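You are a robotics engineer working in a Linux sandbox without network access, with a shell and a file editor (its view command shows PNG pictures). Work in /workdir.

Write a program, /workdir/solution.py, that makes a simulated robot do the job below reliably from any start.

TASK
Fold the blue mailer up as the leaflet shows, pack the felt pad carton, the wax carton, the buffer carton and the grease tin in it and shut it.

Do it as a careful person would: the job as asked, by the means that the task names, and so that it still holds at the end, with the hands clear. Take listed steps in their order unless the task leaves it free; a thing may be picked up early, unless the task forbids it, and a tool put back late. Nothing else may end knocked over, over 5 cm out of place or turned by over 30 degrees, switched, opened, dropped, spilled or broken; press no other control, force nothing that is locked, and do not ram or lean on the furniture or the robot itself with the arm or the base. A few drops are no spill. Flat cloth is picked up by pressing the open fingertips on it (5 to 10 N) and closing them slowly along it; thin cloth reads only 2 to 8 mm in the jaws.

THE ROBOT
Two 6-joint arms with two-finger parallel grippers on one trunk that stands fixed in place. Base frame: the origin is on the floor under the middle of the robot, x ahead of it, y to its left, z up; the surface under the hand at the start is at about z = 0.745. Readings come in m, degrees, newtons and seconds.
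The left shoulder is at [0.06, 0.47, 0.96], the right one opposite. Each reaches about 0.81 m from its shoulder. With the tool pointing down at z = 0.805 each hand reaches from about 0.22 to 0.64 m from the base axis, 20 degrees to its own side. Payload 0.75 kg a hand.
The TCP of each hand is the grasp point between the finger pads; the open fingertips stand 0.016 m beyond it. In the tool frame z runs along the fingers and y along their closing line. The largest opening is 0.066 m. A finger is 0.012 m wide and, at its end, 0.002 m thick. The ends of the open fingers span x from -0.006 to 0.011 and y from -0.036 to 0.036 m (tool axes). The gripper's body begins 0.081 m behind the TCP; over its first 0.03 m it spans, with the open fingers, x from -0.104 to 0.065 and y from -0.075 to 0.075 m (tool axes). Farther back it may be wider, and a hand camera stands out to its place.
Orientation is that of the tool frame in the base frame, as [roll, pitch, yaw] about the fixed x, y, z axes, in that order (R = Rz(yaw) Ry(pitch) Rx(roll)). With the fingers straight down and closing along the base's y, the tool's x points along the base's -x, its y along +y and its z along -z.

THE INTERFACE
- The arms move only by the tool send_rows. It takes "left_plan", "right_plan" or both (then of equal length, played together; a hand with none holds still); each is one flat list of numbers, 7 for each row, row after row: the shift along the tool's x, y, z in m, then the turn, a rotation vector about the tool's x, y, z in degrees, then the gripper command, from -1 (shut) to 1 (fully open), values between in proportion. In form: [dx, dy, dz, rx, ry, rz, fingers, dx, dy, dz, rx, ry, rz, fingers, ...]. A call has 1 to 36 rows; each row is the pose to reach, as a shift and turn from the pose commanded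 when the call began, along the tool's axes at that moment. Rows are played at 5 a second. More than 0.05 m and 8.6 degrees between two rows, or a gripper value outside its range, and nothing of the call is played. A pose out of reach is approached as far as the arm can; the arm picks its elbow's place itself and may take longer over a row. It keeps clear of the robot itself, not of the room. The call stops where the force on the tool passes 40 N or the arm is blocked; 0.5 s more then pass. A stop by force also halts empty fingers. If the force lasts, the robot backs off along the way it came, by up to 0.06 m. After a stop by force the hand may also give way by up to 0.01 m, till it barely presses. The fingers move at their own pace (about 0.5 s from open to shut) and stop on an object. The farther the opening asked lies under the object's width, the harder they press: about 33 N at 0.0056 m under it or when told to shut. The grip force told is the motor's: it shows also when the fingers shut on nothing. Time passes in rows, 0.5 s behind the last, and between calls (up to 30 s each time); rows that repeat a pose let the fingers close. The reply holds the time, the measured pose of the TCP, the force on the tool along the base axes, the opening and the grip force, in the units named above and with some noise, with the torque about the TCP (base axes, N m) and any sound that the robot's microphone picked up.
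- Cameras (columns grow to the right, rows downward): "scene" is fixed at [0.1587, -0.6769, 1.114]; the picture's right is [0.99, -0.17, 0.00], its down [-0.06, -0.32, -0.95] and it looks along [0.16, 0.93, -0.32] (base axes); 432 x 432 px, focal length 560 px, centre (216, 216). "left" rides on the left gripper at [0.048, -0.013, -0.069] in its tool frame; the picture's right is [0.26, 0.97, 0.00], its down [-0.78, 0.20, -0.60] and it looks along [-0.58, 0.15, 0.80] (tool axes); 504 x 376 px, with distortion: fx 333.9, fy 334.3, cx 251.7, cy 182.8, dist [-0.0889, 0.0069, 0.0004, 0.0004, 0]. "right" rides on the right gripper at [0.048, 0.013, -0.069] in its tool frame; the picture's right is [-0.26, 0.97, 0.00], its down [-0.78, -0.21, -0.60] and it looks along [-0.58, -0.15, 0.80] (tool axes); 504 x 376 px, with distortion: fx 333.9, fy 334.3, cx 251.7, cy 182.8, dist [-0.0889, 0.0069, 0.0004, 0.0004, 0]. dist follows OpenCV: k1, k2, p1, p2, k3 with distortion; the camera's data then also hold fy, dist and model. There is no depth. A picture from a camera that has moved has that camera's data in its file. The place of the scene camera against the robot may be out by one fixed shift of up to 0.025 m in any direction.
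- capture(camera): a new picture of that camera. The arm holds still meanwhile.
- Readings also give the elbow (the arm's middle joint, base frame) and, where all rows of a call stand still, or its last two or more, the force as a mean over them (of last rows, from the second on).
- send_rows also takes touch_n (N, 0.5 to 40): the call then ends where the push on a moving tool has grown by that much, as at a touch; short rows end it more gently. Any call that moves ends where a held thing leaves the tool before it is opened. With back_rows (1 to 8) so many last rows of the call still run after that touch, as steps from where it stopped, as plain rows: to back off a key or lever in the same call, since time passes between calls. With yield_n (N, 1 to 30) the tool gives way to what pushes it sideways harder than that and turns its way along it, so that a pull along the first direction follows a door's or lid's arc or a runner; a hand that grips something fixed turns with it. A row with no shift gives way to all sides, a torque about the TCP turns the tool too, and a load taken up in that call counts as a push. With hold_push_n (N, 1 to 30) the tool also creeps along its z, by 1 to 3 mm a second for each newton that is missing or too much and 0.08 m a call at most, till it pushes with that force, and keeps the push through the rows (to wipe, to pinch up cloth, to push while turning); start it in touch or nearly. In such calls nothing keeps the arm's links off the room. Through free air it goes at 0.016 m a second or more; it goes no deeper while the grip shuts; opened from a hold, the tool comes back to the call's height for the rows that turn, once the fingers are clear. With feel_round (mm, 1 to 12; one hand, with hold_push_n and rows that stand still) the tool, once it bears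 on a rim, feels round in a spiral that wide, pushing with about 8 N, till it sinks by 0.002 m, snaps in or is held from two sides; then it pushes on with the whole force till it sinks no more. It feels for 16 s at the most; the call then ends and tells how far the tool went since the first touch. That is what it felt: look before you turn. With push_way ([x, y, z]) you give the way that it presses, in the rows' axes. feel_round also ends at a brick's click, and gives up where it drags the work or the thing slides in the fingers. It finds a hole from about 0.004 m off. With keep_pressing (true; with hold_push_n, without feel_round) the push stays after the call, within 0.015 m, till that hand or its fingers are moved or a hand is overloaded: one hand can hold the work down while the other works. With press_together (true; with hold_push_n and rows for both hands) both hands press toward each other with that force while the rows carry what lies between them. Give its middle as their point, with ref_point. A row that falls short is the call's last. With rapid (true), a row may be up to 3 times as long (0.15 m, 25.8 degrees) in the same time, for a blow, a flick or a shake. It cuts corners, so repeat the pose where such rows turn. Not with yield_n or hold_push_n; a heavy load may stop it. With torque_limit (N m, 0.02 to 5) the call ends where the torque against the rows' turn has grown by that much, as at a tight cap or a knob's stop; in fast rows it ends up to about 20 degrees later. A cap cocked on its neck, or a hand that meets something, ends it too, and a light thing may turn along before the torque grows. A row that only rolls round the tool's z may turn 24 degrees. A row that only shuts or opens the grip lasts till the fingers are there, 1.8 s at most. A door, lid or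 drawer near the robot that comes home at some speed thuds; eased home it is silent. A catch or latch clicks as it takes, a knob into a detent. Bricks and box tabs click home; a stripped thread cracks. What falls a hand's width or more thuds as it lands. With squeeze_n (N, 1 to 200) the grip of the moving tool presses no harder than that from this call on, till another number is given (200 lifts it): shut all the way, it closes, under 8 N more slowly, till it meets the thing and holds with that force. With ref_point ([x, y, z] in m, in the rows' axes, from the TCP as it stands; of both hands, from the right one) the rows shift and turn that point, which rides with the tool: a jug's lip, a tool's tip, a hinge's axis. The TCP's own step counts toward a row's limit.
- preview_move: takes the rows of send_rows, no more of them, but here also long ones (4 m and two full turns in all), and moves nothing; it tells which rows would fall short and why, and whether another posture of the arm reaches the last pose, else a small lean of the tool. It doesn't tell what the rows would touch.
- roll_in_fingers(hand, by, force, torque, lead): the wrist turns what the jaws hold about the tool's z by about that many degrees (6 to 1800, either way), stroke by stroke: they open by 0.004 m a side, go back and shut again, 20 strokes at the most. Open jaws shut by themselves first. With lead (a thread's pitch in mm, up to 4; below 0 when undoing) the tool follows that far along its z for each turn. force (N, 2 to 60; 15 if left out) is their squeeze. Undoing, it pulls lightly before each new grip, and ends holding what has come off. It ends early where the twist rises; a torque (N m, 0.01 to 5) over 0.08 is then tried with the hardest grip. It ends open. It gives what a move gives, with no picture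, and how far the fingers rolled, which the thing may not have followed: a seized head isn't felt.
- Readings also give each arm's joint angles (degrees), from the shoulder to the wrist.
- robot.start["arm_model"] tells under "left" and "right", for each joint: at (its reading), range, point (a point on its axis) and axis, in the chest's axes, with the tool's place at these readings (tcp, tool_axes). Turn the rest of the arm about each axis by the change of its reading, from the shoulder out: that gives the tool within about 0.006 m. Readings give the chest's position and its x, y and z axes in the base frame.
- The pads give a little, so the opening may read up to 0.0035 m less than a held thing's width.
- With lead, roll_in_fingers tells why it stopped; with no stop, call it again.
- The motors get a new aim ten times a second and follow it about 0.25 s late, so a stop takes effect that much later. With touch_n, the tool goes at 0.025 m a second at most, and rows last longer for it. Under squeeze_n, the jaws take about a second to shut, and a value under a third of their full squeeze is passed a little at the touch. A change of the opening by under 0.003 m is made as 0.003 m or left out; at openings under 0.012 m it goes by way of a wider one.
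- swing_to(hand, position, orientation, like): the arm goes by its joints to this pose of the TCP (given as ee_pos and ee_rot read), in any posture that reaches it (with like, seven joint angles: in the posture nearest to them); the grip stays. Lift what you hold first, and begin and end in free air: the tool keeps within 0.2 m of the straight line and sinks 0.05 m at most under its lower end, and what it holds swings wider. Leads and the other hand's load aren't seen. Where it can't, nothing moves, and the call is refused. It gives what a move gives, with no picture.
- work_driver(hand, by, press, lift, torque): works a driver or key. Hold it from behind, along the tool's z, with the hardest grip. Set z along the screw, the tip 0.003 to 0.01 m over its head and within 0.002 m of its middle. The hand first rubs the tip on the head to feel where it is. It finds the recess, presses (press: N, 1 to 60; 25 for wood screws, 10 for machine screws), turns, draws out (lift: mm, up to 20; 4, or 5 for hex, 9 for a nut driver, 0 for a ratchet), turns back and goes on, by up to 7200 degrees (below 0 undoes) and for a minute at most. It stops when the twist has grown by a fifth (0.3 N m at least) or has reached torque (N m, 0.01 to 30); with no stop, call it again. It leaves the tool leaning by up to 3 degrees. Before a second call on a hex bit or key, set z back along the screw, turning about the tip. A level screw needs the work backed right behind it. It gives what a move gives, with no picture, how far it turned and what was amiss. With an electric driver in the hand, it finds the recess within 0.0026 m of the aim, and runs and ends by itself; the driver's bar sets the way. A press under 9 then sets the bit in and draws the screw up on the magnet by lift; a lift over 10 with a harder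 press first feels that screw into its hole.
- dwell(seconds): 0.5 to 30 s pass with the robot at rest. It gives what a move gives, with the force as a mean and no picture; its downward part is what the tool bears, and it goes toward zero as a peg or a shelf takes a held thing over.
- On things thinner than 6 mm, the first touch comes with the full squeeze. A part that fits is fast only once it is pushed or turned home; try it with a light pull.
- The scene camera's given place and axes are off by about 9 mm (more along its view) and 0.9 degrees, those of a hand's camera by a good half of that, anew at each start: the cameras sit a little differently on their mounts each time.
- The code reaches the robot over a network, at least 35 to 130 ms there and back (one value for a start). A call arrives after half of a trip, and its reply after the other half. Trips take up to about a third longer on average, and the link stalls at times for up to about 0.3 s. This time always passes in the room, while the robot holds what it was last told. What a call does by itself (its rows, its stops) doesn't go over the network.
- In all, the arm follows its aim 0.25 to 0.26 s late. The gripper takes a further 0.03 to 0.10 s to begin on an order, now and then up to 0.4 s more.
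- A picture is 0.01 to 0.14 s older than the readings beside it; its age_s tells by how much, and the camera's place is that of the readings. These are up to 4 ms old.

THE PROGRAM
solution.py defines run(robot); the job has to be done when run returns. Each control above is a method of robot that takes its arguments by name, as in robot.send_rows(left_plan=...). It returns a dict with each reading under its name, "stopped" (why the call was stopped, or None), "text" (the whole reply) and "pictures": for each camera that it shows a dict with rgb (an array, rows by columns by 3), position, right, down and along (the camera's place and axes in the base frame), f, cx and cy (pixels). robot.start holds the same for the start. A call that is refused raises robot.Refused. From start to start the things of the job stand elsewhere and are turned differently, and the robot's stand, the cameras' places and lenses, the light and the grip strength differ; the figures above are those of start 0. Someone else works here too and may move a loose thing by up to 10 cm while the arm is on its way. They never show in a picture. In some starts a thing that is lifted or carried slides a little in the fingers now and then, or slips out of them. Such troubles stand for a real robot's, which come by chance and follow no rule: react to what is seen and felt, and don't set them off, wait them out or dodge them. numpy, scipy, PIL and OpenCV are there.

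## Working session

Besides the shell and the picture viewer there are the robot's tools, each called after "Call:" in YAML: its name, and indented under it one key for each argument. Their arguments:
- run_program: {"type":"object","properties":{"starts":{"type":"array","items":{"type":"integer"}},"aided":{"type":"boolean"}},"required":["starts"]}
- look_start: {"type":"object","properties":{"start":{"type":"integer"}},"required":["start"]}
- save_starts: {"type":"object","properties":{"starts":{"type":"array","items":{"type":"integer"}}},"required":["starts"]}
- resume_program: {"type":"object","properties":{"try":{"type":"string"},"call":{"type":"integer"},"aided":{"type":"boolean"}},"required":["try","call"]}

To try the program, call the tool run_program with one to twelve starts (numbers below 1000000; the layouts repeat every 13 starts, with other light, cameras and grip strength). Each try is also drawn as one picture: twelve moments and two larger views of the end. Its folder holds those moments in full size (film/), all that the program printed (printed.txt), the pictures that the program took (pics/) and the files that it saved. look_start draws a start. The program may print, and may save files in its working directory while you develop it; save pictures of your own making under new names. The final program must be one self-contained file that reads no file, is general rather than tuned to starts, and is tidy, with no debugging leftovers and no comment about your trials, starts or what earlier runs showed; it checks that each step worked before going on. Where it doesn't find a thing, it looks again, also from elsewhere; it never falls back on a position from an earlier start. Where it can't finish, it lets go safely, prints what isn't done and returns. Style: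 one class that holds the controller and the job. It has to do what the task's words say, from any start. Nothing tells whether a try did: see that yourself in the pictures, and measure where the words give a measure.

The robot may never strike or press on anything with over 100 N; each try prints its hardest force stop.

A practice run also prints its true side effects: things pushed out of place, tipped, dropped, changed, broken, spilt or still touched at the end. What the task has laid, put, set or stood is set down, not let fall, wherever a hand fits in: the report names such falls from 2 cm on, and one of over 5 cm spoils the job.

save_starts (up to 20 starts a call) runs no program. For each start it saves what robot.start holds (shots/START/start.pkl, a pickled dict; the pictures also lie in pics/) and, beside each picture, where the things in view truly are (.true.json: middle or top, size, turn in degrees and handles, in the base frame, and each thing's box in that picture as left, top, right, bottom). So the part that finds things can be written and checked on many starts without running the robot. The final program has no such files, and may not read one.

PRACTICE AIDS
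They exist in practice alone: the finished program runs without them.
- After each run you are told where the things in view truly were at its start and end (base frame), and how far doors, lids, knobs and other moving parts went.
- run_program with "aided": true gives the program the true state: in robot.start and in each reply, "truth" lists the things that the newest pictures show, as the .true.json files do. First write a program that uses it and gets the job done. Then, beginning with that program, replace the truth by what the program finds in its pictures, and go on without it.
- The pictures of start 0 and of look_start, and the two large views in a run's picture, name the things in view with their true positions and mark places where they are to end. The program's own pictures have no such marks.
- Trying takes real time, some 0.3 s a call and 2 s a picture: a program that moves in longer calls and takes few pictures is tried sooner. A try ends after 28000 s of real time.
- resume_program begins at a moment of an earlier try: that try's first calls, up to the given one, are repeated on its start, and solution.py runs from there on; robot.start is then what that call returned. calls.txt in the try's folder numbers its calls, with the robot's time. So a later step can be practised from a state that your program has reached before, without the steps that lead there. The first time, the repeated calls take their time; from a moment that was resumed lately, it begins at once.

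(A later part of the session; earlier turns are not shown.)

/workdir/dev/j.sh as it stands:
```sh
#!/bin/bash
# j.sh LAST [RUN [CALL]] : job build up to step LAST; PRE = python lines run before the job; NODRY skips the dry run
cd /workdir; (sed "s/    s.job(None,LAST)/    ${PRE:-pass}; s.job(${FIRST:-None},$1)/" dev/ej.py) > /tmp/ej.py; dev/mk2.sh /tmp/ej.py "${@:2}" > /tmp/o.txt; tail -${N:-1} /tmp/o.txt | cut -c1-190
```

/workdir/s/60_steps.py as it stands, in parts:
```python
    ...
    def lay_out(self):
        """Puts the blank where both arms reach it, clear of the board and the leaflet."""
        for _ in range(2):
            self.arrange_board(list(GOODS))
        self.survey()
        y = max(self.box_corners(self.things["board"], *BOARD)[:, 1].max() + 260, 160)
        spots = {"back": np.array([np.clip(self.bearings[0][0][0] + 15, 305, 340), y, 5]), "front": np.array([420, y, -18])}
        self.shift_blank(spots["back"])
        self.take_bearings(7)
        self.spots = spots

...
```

```bash
cd /workdir && cat s/45_vision.py; cat dev/ej.py; cat dev/mk2.sh
```

```text
    # ---- seeing ----

    def view(self, camera, data=None):
        """A picture with its lens, and its camera's given pose: in the tool's frame for a camera on a hand."""
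        data = data or self.robot.capture(camera=camera)["pictures"][camera]
        position, axes = np.array(data["position"]) * 1000, np.c_[data["right"], data["down"], data["along"]]
        if camera in HANDS:
            origin, frame = self.read_pose(camera)
            position, axes = (position - origin) @ frame, frame.T @ axes
        rgb = cv2.GaussianBlur(data["rgb"].astype("f"), (0, 0), 1.0)
        if camera not in self.balance:
            self.find_balance(camera, rgb)
        return dict(camera=camera, pose=(position, axes), joints=self.read_joints(camera) if camera in HANDS else None,
                    rgb=rgb * self.balance.get(camera, np.float32(1)), dist=np.array(data.get("dist", [0.0] * 5)),
                    lens=np.array([[data["f"], 0, data["cx"]], [0, data.get("fy", data["f"]), data["cy"]], [0, 0, 1]]))

    @staticmethod
    def grow(mask, by):
        """A mask widened by so many pixels, or narrowed where that is below 0."""
        disc = cv2.getStructuringElement(cv2.MORPH_ELLIPSE, (2 * abs(by) + 1,) * 2)
        return (cv2.dilate if by > 0 else cv2.erode)(mask.astype(np.uint8), disc) > 0

    @staticmethod
    def largest(mask, share=1.0):
        """The patches of a mask that have at least a share of the largest one's area."""
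        _, labels, stats, _ = cv2.connectedComponentsWithStats(mask.astype(np.uint8))
        areas = np.r_[0, stats[1:, cv2.CC_STAT_AREA]]
        return mask & (areas >= share * areas.max())[labels]

    def find_balance(self, camera, rgb):
        """Finds a camera's white balance from the table round the blank, if the picture shows enough of it."""
        bright, coolness = rgb.max(2) > 70, np.log((rgb[..., 2] + 4) / (rgb[..., 0] + 4))
        wood = np.percentile(coolness[bright], 15)
        blank = self.largest(bright & (coolness > wood + 0.95))
        table = self.grow(blank, 20) & ~self.grow(blank, 5) & bright & (coolness < wood + 0.3)
        if blank.sum() > 2500 and table.sum() > 800:
            colour = np.median(rgb[table], 0)
            self.balance[camera] = (TABLE_TINT * colour[1] / colour).astype("f")

    def camera_pose(self, view):
        position, axes = view["pose"]
        error = self.mount[view["camera"]]
        position, axes = position + error[:3], axes @ Rotation.from_rotvec(error[3:], degrees=True).as_matrix()
        if view["joints"] is None:
            return position, axes
        origin, frame = self.pose_of(view["camera"], view["joints"])
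        return origin + frame @ position, frame @ axes

    def rays(self, view, mask, most=None):
        """The directions, in the camera's frame, of the pixels of a mask, or of a sample of them."""
        pixels = np.argwhere(mask)[:, ::-1].astype(float)
        pixels = np.vstack([self.random.permutation(pixels)[:most] if most else pixels, [0, 0]])
        rays = np.c_[cv2.undistortPoints(pixels[:, None], view["lens"], view["dist"])[:, 0], np.ones(len(pixels))][:-1]
        return rays / np.linalg.norm(rays, axis=1)[:, None]

    def land(self, view, rays, height):
        """Where rays meet the level plane at a height over the table."""
        position, axes = self.camera_pose(view)
        rays = rays @ axes.T
        return position[:2] + rays[:, :2] * ((TABLE + height - position[2]) / np.minimum(rays[:, 2], -1e-3))[:, None]

    def sort_pixels(self, view):
        """Masks of the blue card, of bare wood, and of the pixels near anything else, such as the robot."""
        red, _, blue = np.moveaxis(view["rgb"], 2, 0)
        card, wood = blue - 1.5 * red > 10, (red - 1.2 * blue > 6) & (red > 65)
        return card, wood, self.grow(self.grow(~card & ~wood, -3), 7)

    def sample_mailer(self, view, flat=False):
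        """Adds to a picture the rays by which it judges a model: on edges, on the card, and beside the card."""
        card, wood, foreign = self.sort_pixels(view)
        card = self.largest(card, 0.25)
        red, _, blue = np.moveaxis(view["rgb"], 2, 0)
        layers = np.dstack([(blue - red) / 2 + 128, 0 * red if flat else 70 * np.log(blue / 8 + 1)])
        edges = cv2.Canny(layers.clip(0, 255).astype(np.uint8), 20, 40, L2gradient=True) > 0
        edges &= self.grow(card, 3) & ~foreign & (self.grow(self.grow(wood, -5), 9) | (not flat))
        edges[:3] = edges[-3:] = edges[:, :3] = edges[:, -3:] = False
        beside = self.grow(self.grow(wood, -4) & self.grow(card, 45), 2)
        view["rays"] = [self.rays(view, mask, most) for mask, most in ((edges, 600), (self.grow(card, -2), 300), (beside, 300))]
        return view

    def mailer_faces(self, view, flat=False):
        """The corners, in the base frame, of that face of each panel which is turned to a camera."""
        if flat:
            return [self.to_base(np.c_[outline, [CARD] * len(outline)], view.get("place"))
                    for outline in [*self.outlines.values(), *STRIPS]]
        eye, faces = self.to_mailer(self.camera_pose(view)[0]), []
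        for name, (turn, shift) in self.fold(self.angles).items():
            height = CARD * ((eye - shift) @ turn[:, 2] > CARD / 2)
            faces.append(self.outlines[name] @ turn[:, :2].T + height * turn[:, 2] + shift)
        return np.split(self.to_base(np.vstack(faces)), np.cumsum([len(face) for face in faces])[:-1])

    def misfit(self, view, faces, solid=False):
        """By how many pixels each of a picture's rays is at odds with convex faces; if solid, with their outline."""
        position, axes = self.camera_pose(view)
        corners = (np.vstack(faces) - position) @ axes
        counts = np.array([len(face) for face in faces])
        first = np.cumsum(counts) - counts
        following = np.arange(len(corners)) + 1
        following[first + counts - 1] = first
        normals = np.cross(corners[first + 1] - corners[first], corners[first + 2] - corners[first])
        heights = (normals * corners[first]).sum(1)
        sides = np.cross(corners[following], corners) * np.repeat(np.sign(heights), counts)[:, None]
        sides *= view["lens"][0, 0] / np.linalg.norm(sides, axis=1)[:, None]
        edge, inside, outside = (np.maximum.reduceat(sides @ rays.T, first) for rays in view["rays"])
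        if solid:
            edge = edge.min(0)
        else:
            depth = np.abs(heights[:, None] / (normals @ view["rays"][0].T + 1e-9))
            cover = np.where(edge < -1.5, depth, np.inf).min(0)
            edge = np.where(depth < cover + 8, np.abs(edge), 99).min(0)
        return np.r_[edge, np.maximum(inside.min(0), 0), np.maximum(-outside.min(0), 0)]

    def mailer_misfit(self, views, flat=False):
        return np.concatenate([self.misfit(view, self.mailer_faces(view, flat), flat) for view in views])

    @staticmethod
    def fit(knobs, residuals, scales):
        """Robust least squares over knobs (holder, key, expected value, spread), with ever stricter tolerances."""
        expected, spread = np.array([knob[2:] for knob in knobs], float).T
        for scale in scales:
            base, slopes = residuals(), []
            for holder, key, _, _ in knobs:
                holder[key] += 0.01
                slopes.append((residuals() - base) / 0.01)
                holder[key] -= 0.01
            slopes = np.where(np.abs(slopes) < 30, slopes, 0)
            weighted = slopes / (1 + (base / scale) ** 2) ** 2 / (4 + scale ** 2)
            away = np.array([holder[key] for holder, key, _, _ in knobs]) - expected
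            steps = np.linalg.solve(weighted @ slopes.T + np.diag(spread ** -2), -weighted @ base - away / spread ** 2)
            for (holder, key, _, _), step in zip(knobs, steps):
                holder[key] += step

    @staticmethod
    def discord(residuals, cap=5):
        """The share of rays that do not agree with a model."""
        return np.minimum(np.abs(residuals) / cap, 1).mean() if len(residuals) else 1.0

    def camera_knobs(self, camera):
        if camera == "scene":
            return [(self.mount[camera], k, 0, 15 if k < 3 else 1) for k in range(6)]
        return [(holder[camera], k, 0, spread) for holder, spreads in (
            (self.mount, (6, 5, 7, 0.5, 0.5, 0.5)), (self.offset, (2, 1, 1, 4, 3, 4)), (self.stand, (1.5, 1.5, 1.5, 0.5, 0.5)))
            for k, spread in enumerate(spreads)]

    def place_knobs(self, place, spread=50):
        return [(place, k, place[k], spread) for k in range(3)]

    def find_blank(self, views):
        """Searches pictures for the flat blank, at any heading; tells whether it is there."""
        best, middle = (1.0, self.place), np.vstack(list(self.panel_points.values())).mean(0)
        for view in views:
            spots = self.land(view, self.rays(view, self.largest(self.sort_pixels(view)[0]), 500), CARD)
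            for heading in range(-180, 180, 30) if len(spots) else ():
                self.place = np.r_[np.median(spots, 0) - (self.about(2, heading) @ middle)[:2], heading]
                self.fit(self.place_knobs(self.place, 200), lambda: self.mailer_misfit([view], True), (60, 40, 30, 20, 12, 8))
                best = min(best, (self.discord(self.mailer_misfit(views, True), 25), self.place), key=lambda pair: pair[0])
        self.place = best[1]
        return best[0] < 0.5

    def observe(self, views, hinges=()):
        """Fits the mailer's place and angles to pictures, where the hinges named may be anywhere; tells if all agrees.

        An ear is easily hidden, so it is not looked for inside the mailer before it has been swept in.
        """
        place, angles, outcomes = self.place, self.angles, []
        hinges = [name for name in hinges if name not in self.locked]

        def residuals():
            return self.mailer_misfit(views)

        def trial(name, angle):
            self.angles[name] = angle
            return self.discord(residuals(), 10) + abs(angle - angles[name]) / 20000

        areas = [{**view, "rays": [view["rays"][0][:0], *view["rays"][1:]]} for view in views]
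        for turn in (None, 0, -30, 30):
            self.place, self.angles = place + [0, 0, turn or 0], dict(angles)
            if turn is not None:
                self.fit(self.place_knobs(self.place, 100), lambda: self.mailer_misfit(areas), (80, 80, 60, 60, 40, 40, 25, 15, 8, 5))
            for name in hinges:
                lowest = -48.0 if self.angles[PANELS[name][0]] > 30 else 0.0
                highest = 46 if name.endswith("ear") and angles[name] < 46 else 121
                self.angles[name] = min([angles[name], *np.arange(lowest, highest, 6)], key=lambda angle: trial(name, angle))
            knobs = [(self.angles, name, angle, 5 if name in hinges else 0.2 + min(abs(angle), 20) / 10)
                     for name, angle in self.angles.items() if name != "base" and name not in self.locked]
            self.fit(self.place_knobs(self.place) + knobs, residuals, (12, 8, 5, 3, 2, 1.5, 1.5))
            outcomes.append((self.discord(residuals()), self.place, self.angles))
            if outcomes[-1][0] < 0.16:
                break
        discord, self.place, self.angles = min(outcomes, key=lambda outcome: outcome[0])
        return discord < 0.3

    def lookouts(self, hand, point, distances, toward=0, spread=180, slants=(0, 45)):
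        """A stage whose poses show a point (x, y, and its height if any) clear of the fingers, seen toward a heading."""
        eye, lens = self.eye[hand]
        sight = lens @ [0, -0.2, 1] / np.hypot(0.2, 1)
        looks = self.turns @ sight
        slant = np.degrees(np.arccos(np.clip(-looks[:, 2], -1, 1)))
        aside = (np.degrees(np.arctan2(looks[:, 1], looks[:, 0])) - toward + 180) % 360 - 180
        turns = self.turns[(slant >= slants[0]) & (slant <= slants[1]) & (np.abs(aside) <= spread) & (self.turns[:, 2, 2] < -0.45)]
        points = np.vstack([turns @ ([2, 0, 16] - eye - distance * sight) for distance in distances])
        return self.stage(points + [*point, 0][:3], np.tile(turns, (len(distances), 1, 1)), OPEN, place=(0, 0, 0))

    def look_from(self, hand, stage):
        """Takes a hand to one of a stage's poses, and a picture from there once the arm is at rest."""
        self.travel(hand, self.choose(hand, [stage])[0])
        self.play(hand, [(self.joints[hand], OPEN, np.zeros(3))], 1)
        return self.view(hand)

    def calibrate(self, count):
        """Finds how the arms and the cameras are off, from pictures of the flat blank; tells if all agree."""
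        place = self.place = self.place.copy()
        views, earlier = [], [view for _, views in self.bearings for view in views]

        def take(camera):
            views.append({**self.sample_mailer(self.view(camera), True), "place": place})

        take("scene")
        for hand in HANDS:
            stage = self.lookouts(hand, self.to_base([20, -40 * (hand == "right"), 0])[:2], (220, 280, 350, 430), slants=(0, 55))
            joints = np.vstack([self.joints_for(hand, stage["position"], stage["axes"], wrist)
                                for wrist in ((1, -1) if earlier else (1,))])
            joints = joints[((joints > JOINT_RANGE[0] + 15) & (joints < JOINT_RANGE[1] - 15)).all(1)
                            & (np.abs(joints[:, 4]) > 20) & (np.abs(joints[:, 3]) < 125)]
            joints = self.random.permutation(joints)[:800]
            joints = joints[np.minimum(*self.room(hand, joints, OPEN, self.surroundings(hand))[:2]) > 60]
            chosen = [view["joints"] for view in earlier if view["camera"] == hand] + [self.joints[hand]]
            for _ in range(count):
                apart = np.linalg.norm((joints[:, None] - chosen) * [2, 2, 2, 0.7, 1, 0.7], axis=-1).min(1)
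                chosen.append(joints[apart.argmax()])
            chosen = chosen[-count:]
            while chosen:
                nearest = np.argmin([np.abs(each - self.joints[hand]).max() + 200 * (each[4] * self.joints[hand][4] < 0)
                                     for each in chosen])
                self.travel(hand, (None, None, OPEN, None, chosen.pop(nearest)), 3)
                take(hand)
                own = [view for view in earlier + views if view["camera"] == hand]
                self.fit(self.camera_knobs(hand), lambda: self.mailer_misfit(own, True), (40, 20, 10, 4))
            self.park(hand, 400)
            take("scene")
            knobs = [knob for spot, _ in [*self.bearings, (place, views)] for knob in self.place_knobs(spot)]
            knobs += [knob for camera in self.mount for knob in self.camera_knobs(camera)]
            self.fit(knobs, lambda: self.mailer_misfit(earlier + views, True), (30, 15, 8, 4, 2, 1.5, 1, 1))
        self.place = place.copy()
        self.note_bearings(earlier + views)
        if max(self.discord(self.mailer_misfit([view], True)) for view in views) > 0.25:
            return False
        self.bearings.append((place, views))
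        return True

    def park(self, hand, distance=340, panel="base"):
        """Takes a hand to its own side, out of the other's way, where its camera overlooks the mailer and a panel."""
        turn, shift = self.fold(self.angles)[panel]
        point = self.to_base(0.75 * (turn @ self.panel_points[panel].mean(0) + shift)) - [0, 0, TABLE]
        stage = self.lookouts(hand, point, (distance, distance + 40), -90 * SIDE[hand], 50, (30, 52))
        self.travel(hand, self.choose(hand, [stage])[0], 3)

    def survey(self, *hinges):
        """Finds how the mailer stands, with all cameras; looks again from farther off if it is not made out."""
        for distance in (340, 400, 460):
            free = [hand for hand in HANDS if hand != self.holder]
            for hand in free:
                self.park(hand, distance, *hinges[-1:])
            views = [self.sample_mailer(self.view(camera)) for camera in ("scene", *free)]
            if self.observe(views, hinges):
                return
        raise RuntimeError("the mailer is not made out")
def exp(s):
    if s.fake:
        s.seek_blank=lambda:s.at(360,341,26); s.calibrate=lambda n:s.bearings.append((s.place.copy(),[])) or True; s.table_end=-400
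        if 'board' not in s.things: s.mark('board',np.array([453,-15,-11.]),*BOARD)
        def sg(n):
            b=s.things['board']
            for (k,g),(u,v) in zip(GOODS.items(),((-98,0),(-30,0),(36,0),(106,42))):
                if k in n: s.mark(k,np.r_[s.to_base([u,v,0],b)[:2],b[2]+90],*g[:2],27)
            s.mark('board',b,*BOARD)
        s.survey_goods=sg
        pe=s.pry_ear
        def pry(h,e,p): pe(h,e,p); s.angles[f'{h} {e} ear']=12
        s.pry_ear=pry; ck=s.click_side
        def cl(h): ck(h); s.clicked=True
        s.click_side=cl
        def li(n):
            for k in n: s.mark(k,np.r_[s.to_base([*SLOTS[k],0])[:2],s.place[2]],*GOODS[k][:2],21)
            return []
        s.look_inside=li
    s.job(None,LAST)
#!/bin/bash
# mk2.sh experiment.py [RUN CALL]... -> solution.py (dev build, with the controller states of those moments inlined), then dry run
cd /workdir; cat s/[0-8]*.py dev/devx.py "$1" > solution.py; shift
python3 - "$@" <<'P' >> solution.py
import sys,glob,pickle,base64,zlib,os
ST={}; a=sys.argv[1:]
for run,c in zip(a[::2],a[1::2]):
    d=glob.glob(f'/workdir/runs/{run}')[0]; L=[l.split() for l in open(d+'/calls.txt') if l.split()[0].isdigit()]
    if c[0]=='t': c=[l[0] for l in L if float(l[1])<=float(c[1:])+.06][-1]
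    c=[l[0] for l in L if int(l[0])<=int(c) and l[-1]=='send_rows'][-1]; t=[float(l[1]) for l in L if l[0]==c][0]
    S=pickle.load(open(d+'/states.pkl','rb')); k=max(x for x in S if x<=t+.06); ST[t]=base64.b64encode(zlib.compress(pickle.dumps(S[k]))).decode(); print('state',k,run,'call',c,file=sys.stderr)
print(f'STATES={ST!r}')
P
ulimit -v 5000000; python3 -u dev/dry2.py ${START:-4} $1 2>/tmp/err || grep -v "^ *[~^]*$" /tmp/err | tail -${TB:-3}
```

```bash
cd /workdir && sed -n 150,232p s/50_job.py; cat dev/devx.py
```

```text
            angles = {wall: angle, ear: np.interp(angle, [0, 70, 110, 156], [51, 12, -4, -36])}
            turn, shift = self.fold({**self.angles, **angles})[ear]
            return self.stage(turn @ [ahead * 111, sign * 105, CARD / 2] + shift, turn @ self.astride(ear, slants), opening,
                              back=back, force=force, angles=angles, touch=[wall, ear, "lid", f"{hand} wing"])

        stages = []
        for v, up, share in ((185, 40, 0), (170, 4, 0), (145, 4, 0), (118, 6, 1)):
            point, push = self.underside(wall, ahead * 102, sign * v, {})
            turn = self.fold({**self.angles, ear: np.interp(start, [0, 70], [40, 12])})[ear][0]
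            stages.append(self.stage(point + push * (up - min(0.7 * start, 25)), turn @ self.astride(ear, share * slants),
                                     OPEN, -push, touch=[wall, ear] if stages else ()))
        stages.append(held(start, 14))
        for angle in (*np.linspace(start, 100, 7)[1:], *np.linspace(100, far, 5)[1:]):
            push = self.underside(wall, 0, 0, {wall: angle})[1]
            stages.append(held(angle, force=push * min(1 + angle / 30, 4) + DOWN * np.interp(angle, [60, 100, 156], [0, 8, 11])))
        stages += [held(angle, force=5 * DOWN) for angle in (130, 110, 88)] + [held(88, 36, back) for back in (0, 45, 90)]
        way = self.choose(hand, stages, rigid=True)
        self.travel(hand, way[0])
        self.follow(hand, way[1:2])
        self.settle(hand)
        self.follow(hand, way[2:5], pace=10, rest=2)
        self.pinch(hand, 0.5, 9)
        self.follow(hand, way[5:11], rest=0)
        self.show(hand, 'at 100')
        self.angles[wall] = 100
        self.let_go()
        self.park(self.other(hand), 400)
        self.follow(hand, way[11:15], rest=2)
        self.show(hand, 'at end')
        self.follow(hand, way[15:18], rest=0)
        self.grip(hand, 36)
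        self.follow(hand, way[18:], pace=20, rest=0)
        self.angles.update({wall: 80, ear: 0})

    def fold_ear(self, hand, side, end):
        """Sweeps an ear in, far past square, so that it stays near square when it springs back."""
        name, sign = f"{side} {end} ear", SIDE[side]
        spot = (93.5 if end == "back" else -93.5, sign * 143)
        start = self.angles[name]
        turns = self.leaning(-90 * sign, 100, (15, 61))
        point, push = self.underside(name, *spot, {name: min(start, 0) - 25})
        stages = [self.stage(point, turns, push=push, back=back, facing=-0.3) for back in (45, 0)]
        for angle in np.linspace(start, 155, 11):
            point, push = self.underside(name, *spot, {name: angle})
            stages.append(self.stage(point, turns, push=push, force=push * max(angle, 0) / 50, touch=[name],
                                     angles={name: angle}, facing=np.interp(angle, [0, 120], [0, 0.35])))
        way = self.choose(hand, stages)
        self.travel(hand, way[0])
        self.follow(hand, way[1:])
        self.follow(hand, [(*stop[:3], np.zeros(3)) for stop in way[::-1]], pace=20, rest=0)
        self.angles[name] = 80

    def push_panel(self, hand, name, spot, start, end, turns, force=0.0, at=None):
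        """Pushes a panel with the shut fingers from one angle to another, and comes back the same way."""
        stages = []
        for angle in np.linspace(start, end, int(abs(end - start) / 15) + 2):
            point, push = self.underside(at or name, *spot, {name: angle})
            if not stages:
                stages.append(self.stage(point, turns, push=push, back=40, facing=0))
            stages.append(self.stage(point, turns, push=push, force=push * force * (angle - start) / (end - start),
                                     touch=[at or name], angles={name: max(angle, self.angles[name])}, facing=0.1))
        way = self.choose(hand, stages)
        self.travel(hand, way[0])
        self.follow(hand, way[1:])
        self.follow(hand, [(*stop[:3], np.zeros(3)) for stop in way[::-1]], pace=20, rest=0)

    def chain(self, side, outer, top=0, inner=0):
        return {f"{side} outer wall": outer, f"{side} wall top": top, f"{side} inner wall": inner}

    def lift_side(self, side):
        """The holding hand raises the mailer to let a finger under one side, which is then bent up as a whole."""
        hand, sign, name = side, SIDE[side], f"{side} inner wall"
        inward, turns = np.array([0, -sign, 0.0]), self.forking(-90 * sign, [30, 37], range(-30, 31, 10))
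        stages = [self.stage([-30, sign * v, 14], turns, OPEN, -inward) for v in (262, 226)]
        for lift, reach in ((12, 224), (22, 222), (34, 220), (46, 218), (58, 216), (70, 215), (82, 215)):
            angles = self.chain(side, lift)
            point, push = self.underside(name, -30, sign * reach, angles)
            stages.append(self.stage(point - push * max(48 - lift, 0) / 4, turns, OPEN, -inward, None, 2 * push,
                                     list(angles), angles))
        way = self.choose(hand, stages)
        self.travel(hand, way[0])
        holder = self.other(hand)
        far = 105 if self.angles[f"{holder} outer wall"] > 80 else 238

import pickle,time,sys,copy,base64,zlib
KEEP=('stand','locked','offset','mount','balance','things','holder','home','spots','table_end','step','holdname','eye','bias','slack','force','opening','sent','joints','place','angles','obstacles')
ABBR={'front wall':'fw','back wall':'bw','lid':'lid','flap':'flap','base':'base'}
for sd in HANDS:
    for k,v in {'back ear':'be','front ear':'fe','wing':'w','outer wall':'ow','wall top':'wt','inner wall':'iw'}.items(): ABBR[sd+' '+k]=sd[0]+v
FULL={v:k for k,v in ABBR.items()}
def tname(n): return 'base' if n=='blue mailer' else n[12:].replace('lid wing','wing').replace('tuck ','') if n.startswith('blue mailer') else None
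CEN={'base':(0,0),'back wall':(94.1,0),'front wall':(-93.9,0),'lid':(186.5,0),'flap':(275.5,0)}
for sd,sg in SIDE.items():
    for k,v in {'back ear':(92.6,127.6),'front ear':(-92.6,127.6),'wing':(187,116.3),'outer wall':(0,135.9),'wall top':(0,171.7),'inner wall':(0,207.1)}.items(): CEN[sd+' '+k]=(v[0],sg*v[1])
class Dev(MailerPacker):
    def __init__(s,robot):
        t0=robot.start['time_s']; STATE=globals().get('STATE') or (STATES and (next(iter(STATES.values())) if type(robot).__name__=='Fake' else STATES[min(STATES,key=lambda t:abs(t-t0))]))
        if STATE: pics=robot.start.get('pictures'); robot.start['pictures']={h:'x' for h in HANDS}
        super().__init__(robot)
        if STATE: robot.start['pictures']=pics
        s.caps=[]; s.seen={}; s.fake=type(robot).__name__=='Fake'; np.set_printoptions(suppress=True,linewidth=200)
        s.states={}; s.trace=False; s.obs=[]
        if s.fake: robot.owner=s
        s.step=-2
        if STATE:
            s.__dict__.update(pickle.loads(zlib.decompress(base64.b64decode(STATE)))); hn=getattr(s,'holdname',None); s.hold=hn and (getattr(s,hn[0]),*hn[1:]); s.keep()
        if STATE and s.fake:
            robot.q={h:s.joints[h] for h in HANDS}; robot.c={h:[s.sent[h][0]/1000,s.sent[h][1]] for h in HANDS}; robot.g={h:s.opening[h]/33-1 for h in HANDS}; s.last=robot.rep()
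    def truth(s):
        T={tname(t['name']):t for t in s.last.get('truth') or []}
        s.tru={**getattr(s,'tru',{}),**{k:t['now'] for k,t in T.items() if k in PANELS and 'now' in t}}
        return {k:t['now'] for k,t in T.items() if k in PANELS and 'now' in t},(np.array([T['base']['centre'][0]*1000,T['base']['centre'][1]*1000,T['base']['yaw']+90]) if 'base' in T else None)
    def view(s,c,data=None):
        if data=='x': return {'pose':None}
        if data is not None: return super().view(c,data)
        r=s.robot.capture(camera=c); s.last={**s.last,'truth':r.get('truth')}; v=super().view(c,r['pictures'][c])
        v['truth']=s.truth(); v['t']=s.last['time_s']; s.keep()
        return v
    def observe(s,views,hinges=()):
        if s.fake: return True
        rec=dict(views=[{**{k:x for k,x in v.items() if k!='rays'},'rgb':cv2.imencode('.png',v['rgb'].clip(0,255).astype(np.uint8))[1]} for v in views],hinges=hinges,place=s.place.copy(),angles=dict(s.angles),offset=copy.deepcopy(s.offset),stand=copy.deepcopy(s.stand),mount=copy.deepcopy(s.mount))
        ok=super().observe(views,hinges); A={}; P=None
        for v in views: A.update(v['truth'][0]); P=v['truth'][1] if v['truth'][1] is not None else P
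        rec.update(true=A,trueplace=P,outplace=s.place.copy(),out=dict(s.angles)); s.obs.append(rec); s.keep()
        print('@%.0f obs%d'%(s.last['time_s'],len(s.obs)-1),'%.2f'%s.discord(s.mailer_misfit(views)),'%.0f,%.0f,%.0f'%tuple(s.place),'' if P is None else 'e%.0f,%.0f,%.0f'%tuple(s.place-P),*['%s=%.0f'%(ABBR[k],a)+('(%.0f)'%A[k] if k in A and abs(A[k]-a)>2.5 else '' if k in A else '?') for k,a in s.angles.items() if k in hinges or abs(A.get(k,a)-a)>4 or abs(a-rec['angles'][k])>4])
        return ok
    def note_bearings(s,V):
        if s.fake: return
        print('@%.0f cal'%s.last['time_s'],*['%s%.0f'%(v['camera'][0]+('-' if v['joints'] is not None and v['joints'][4]<0 else ''),100*s.discord(s.mailer_misfit([v],True))) for v in V],*[s.stand[h].round(1) for h in HANDS])
    def note_gaps(s,g,n): s.G=([] if n==1 else s.G)+[g]
    def note_gap(s,i,n): s.gaps=[s.G[-n][i]]+([] if n==1 else s.gaps)
    def note_patch(s,n,b,p): print('@%.0f patch'%s.last['time_s'],n,b.round(),p.round())
    def is_unmoved(s,v,n): return True if s.fake else super().is_unmoved(v,n)
    def keep(s):
        s.holdname=s.hold and (s.hold[0].__name__,*s.hold[1:])
        s.states[s.last['time_s']]=copy.deepcopy({k:getattr(s,k) for k in KEEP if hasattr(s,k)})
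    def play(s,*a,**k):
        try: super().play(*a,**k)
        finally: s.keep()
    def follow(s,h,targets,pace=12,rest=1):
        if not s.trace or len(targets)<3: return super().follow(h,targets,pace,rest)
        for i in range(0,len(targets),s.trace):
            super().follow(h,targets[i:i+s.trace],pace,rest if i+s.trace>=len(targets) else 0); s.show(h,min(i+s.trace,len(targets)))
    def cal4(s):
        s.offset={'left':np.array([0.68,0.65,-0.65,-3.04,1.9,-1.74]),'right':np.array([2.5,1.68,-1.55,-7.36,0.78,-2.97])}
    def at(s,x,y,hd,**A): s.place=np.array([x,y,hd],float); s.angles.update({FULL[k]:v for k,v in A.items()})
    def rehome(s,dz=8):
        for h in HANDS:
            p,R=s.pose_of(h,s.read_joints(h)); q=s.joints_for(h,p+[0,0,dz],R,s.read_joints(h)); p,R=s.aim(h,q,np.zeros(3))
            s.opening[h]=min(66,s.last[h+'_width']*1000)
            s.last=s.robot.swing_to(hand=h,position=(p/1000).tolist(),orientation=Rotation.from_matrix(R).as_euler('xyz',degrees=True).tolist(),like=np.insert(q,2,0).tolist()); s.sent[h]=(p,R); s.joints[h]=q
    def cap(s,c,tag=''):
        r=s.robot.capture(camera=c); s.caps.append(dict(cam=c,tag=tag,pic=r['pictures'][c],truth=r.get('truth'),read={k:v for k,v in s.last.items() if k not in('pictures','truth','arm_model')},place=s.place.copy(),angles=dict(s.angles))); s.last={**s.last,'truth':r.get('truth')}; s.keep(); return r
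    def sync(s,pose=True):
        T={tname(t['name']):t for t in s.last.get('truth') or []}; T={k:t for k,t in T.items() if k in PANELS}
        for k,t in T.items():
            if 'now' in t: s.angles[k]=t['now']
        def known(k): return k=='base' or (k in T and known(PANELS[k][0]))
        F=s.fold(s.angles); K=[k for k in T if known(k) and (k=='base' or T[k]['centre'][2]<.80)]
        if len(K)<3 or not pose: return
        A=np.array([F[k][0]@[*CEN[k],1.5]+F[k][1] for k in K])[:,:2]; B=np.array([T[k]['centre'][:2] for k in K])*1000; a=A-A.mean(0); b=B-B.mean(0)
        hd=np.degrees(np.arctan2((a[:,0]*b[:,1]-a[:,1]*b[:,0]).sum(),(a*b).sum())); s.place=np.array([*(B.mean(0)-s.about(2,hd)[:2,:2]@A.mean(0)),hd])
    def ang(s):
        o=''
        for t in s.last.get('truth') or []:
            k=tname(t['name'])
            if k=='base' and s.seen.get('M')!=(t['centre'],t['yaw'],t['tilt']): s.seen['M']=(t['centre'],t['yaw'],t['tilt']); o+=' M%d,%d,%g'%(t['centre'][0]*1000,t['centre'][1]*1000,t['yaw']+90)+(' t%g'%t['tilt'] if t['tilt'] else '')
            if k in ABBR and 'now' in t and abs(t['now']-s.seen.get(k,0))>1: s.seen[k]=t['now']; o+=' %s=%.0f'%(ABBR[k],t['now'])
        return o
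    def show(s,h,tag=''):
        if s.fake: return
        e=(s.pose_of(h,s.read_joints(h))[0]-s.pose_of(h,s.joints[h])[0])@s.about(2,s.place[2]); f=lambda v:','.join('%.0f'%x for x in v)
        print(*(['@%.1f'%s.last['time_s']] if isinstance(tag,str) else []),tag,h[0],f(s.fingertip(h)),'e',f(e),'F',f(np.array(s.last.get(h+'_mean force',s.last[h+'_force']))@s.about(2,s.place[2])),'w%.1f'%(s.last[h+'_width']*1000),s.ang(),*[l for l in s.last['text'].split('\n') if 'sound' in l.lower() or 'click' in l or 'heard' in l])
    def choose(s,hand,stages,*a,**k):
        s.stg=stages; return super().choose(hand,stages,*a,**k)
    def worst(s,hand,stop,stage):
        other=HANDS[hand=='left']; C={**s.obstacles,other:s.hand_cloud(other,s.joints[other],s.opening[other])}
        for n,(R,t) in s.fold({**s.angles,**(stage['angles'] or {})}).items():
            p=s.panel_points[n]@R.T+t; C[ABBR[n]]=s.to_base(p[p[:,2]>6])
        o=[]
        for n,p in C.items():
            if len(p):
                l=(p-stop[0])@stop[1]*[1,SIDE[hand],1]; f,b=s.hand_distance(*l.T,stop[2]); o+=[(b.min(),n+':b%s'%np.round(l[b.argmin()]).astype(int))]+([] if FULL.get(n,n) in stage['touch'] else [(f.min()+5,n+':f')])
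        return ' '.join('%s %.0f'%(n,g) for g,n in sorted(o)[:2])
    def note(s,hand,way,gaps,cost):
        if not s.fake: return
        def d(R):
            R=s.about(2,-s.place[2])@R; az=np.degrees(np.arctan2(R[1,2],R[0,2])); t=np.degrees(np.arccos(min(1,-R[2,2]))); M=s.lean(az,t,0).T@R
            return '%.0f/%.0f/%.0f'%(az,t,-np.degrees(np.arctan2(M[1,0],M[0,0])))
        print(sys._getframe(3).f_code.co_name[:9],hand[0],'q5 %.0f'%way[0][4][4],'cost %.0f'%cost,'gap',*['%.0f'%min(g,40) for g in gaps],'|',*[d(way[i][1]) for i in sorted({0,len(way)//3,2*len(way)//3,len(way)-1})],*([s.worst(hand,way[np.argmin(gaps)],s.stg[np.argmin(gaps)])] if min(gaps)<10 else []))
    def pinch(s,h,a,b,sq=200):
        if s.fake: return s.grip(h,0,3,sq)
        return super().pinch(h,a,b,sq)
    def survey_goods(s,n):
        if s.fake: return
        super().survey_goods(n); T={t['name'].replace('spares ',''):t for t in s.last.get('truth') or []}
        print('@%.0f board'%s.last['time_s'],s.things['board'].round(),'end %.0f'%s.table_end,*[k[:4]+str((s.things[k][:2]-np.array(T[k]['centre'][:2])*1000).round()) for k in ['board',*n] if k in T])
    def note_trouble(s):
        if not s.fake: s.cap('scene'); print('   TROUBLE @%.1f'%s.last['time_s'],s.ang())
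        import traceback
        print('   at',*['%s:%d'%(f.name,f.lineno) for f in traceback.extract_tb(sys.exc_info()[2])[1:] if f.name not in('<lambda>',)])
        s.troubles=getattr(s,'troubles',0)+1
        if s.fake or getattr(s,'strict',False) or s.troubles>4: raise KeyboardInterrupt
    def job(s,first=None,last=99):
        first=s.step if first is None else first
        for i,st in enumerate(s.steps(),-2):
            if first<=i<=last:
                s.step=i; print('==',i,st[0],'@%.0f'%s.last['time_s']); s.see_to(*st)
import builtins
LINES=[]
def print(*a):
    LINES.append(' '.join(map(str,a)))
    if LOUD: builtins.print(*a)
LOUD=True
def run(robot):
    global LOUD
    s=Dev(robot); LOUD=s.fake
    try: exp(s); print('DONE @%.0f'%s.last['time_s'])
    except (RuntimeError,KeyboardInterrupt) as e:
        print('ERR',e); s.cap('scene'); print(s.ang())
        if s.fake: raise
    except Exception:
        import traceback; print(traceback.format_exc()[-600:])
        if s.fake: raise
    finally: open('trace.txt','w').write('\n'.join(LINES)+'\n'); builtins.print(LINES[-1][:80]); pickle.dump(s.obs,open('obs.pkl','wb')); pickle.dump(s.states,open('states.pkl','wb')); pickle.dump(s.caps,open('caps.pkl','wb')); pickle.dump([({}, {k:v for k,v in s.last.items() if k!='pictures'})],open('log.pkl','wb'))
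def explain(s,hand,stage):
    J=s.joints_for(hand,stage['position'],stage['axes'],1)
    for i,q in enumerate(J):
        R=s.about(2,-s.place[2])@stage['axes'][i]
        print('f',np.round(R[:,2],2),'cam',np.round(R[:,0],2),'q',np.round(q),s.worst(hand,(stage['position'][i],stage['axes'][i],stage['opening']),stage))
class Loose(Dev):
    """Plans only: hands jump to their targets."""
    def read_joints(s,h): return s.joints[h] if hasattr(s,'joints') and h in s.joints and hasattr(s,'log') else super().read_joints(h)
    def play(s,h,rows,rest=1,**k): s.joints[h],s.opening[h],s.force[h]=rows[-1]
    def follow(s,h,T,pace=12,rest=1,rapid=False):
        q=T[-1][4] if len(T[-1])>4 else s.joints_for(h,*T[-1][:2],s.joints[h])
        if np.isfinite(q).all(): s.joints[h]=q
        s.opening[h]=T[-1][2]
    def travel(s,h,t,rest=1): s.follow(h,[t])
    def note(s,hand,way,gaps,cost):
        if s.loud: super().note(hand,way,gaps,cost)
        s.log.append((sys._getframe(2).f_code.co_name if sys._getframe(2).f_code.co_name!='choose' else sys._getframe(3).f_code.co_name,cost,min(gaps)))
    def score(s,f,loud=False):
        s.log=[]; s.loud=loud
        try: f()
        except RuntimeError as e: s.log.append(('X',999,-99))
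        return ' '.join('%s:%.0f/%.0f'%(n[:4],c,g) for n,c,g in s.log if n!='park')
```

```bash
cd /workdir && sed -i 's/np.clip(self.bearings\[0\]\[0\]\[0\] + 15, 305, 340)/np.clip(self.bearings[0][0][0] + 15, 315, 340)/' s/60_steps.py && time START=6 N=3 dev/j.sh 21
```

```text
DONE @0
DONE @0
dry ok: robot 1079 s, cpu 30.3 s, max rotvec step 7.9
real	0m30.726s
user	0m46.462s
sys	0m2.263s
```

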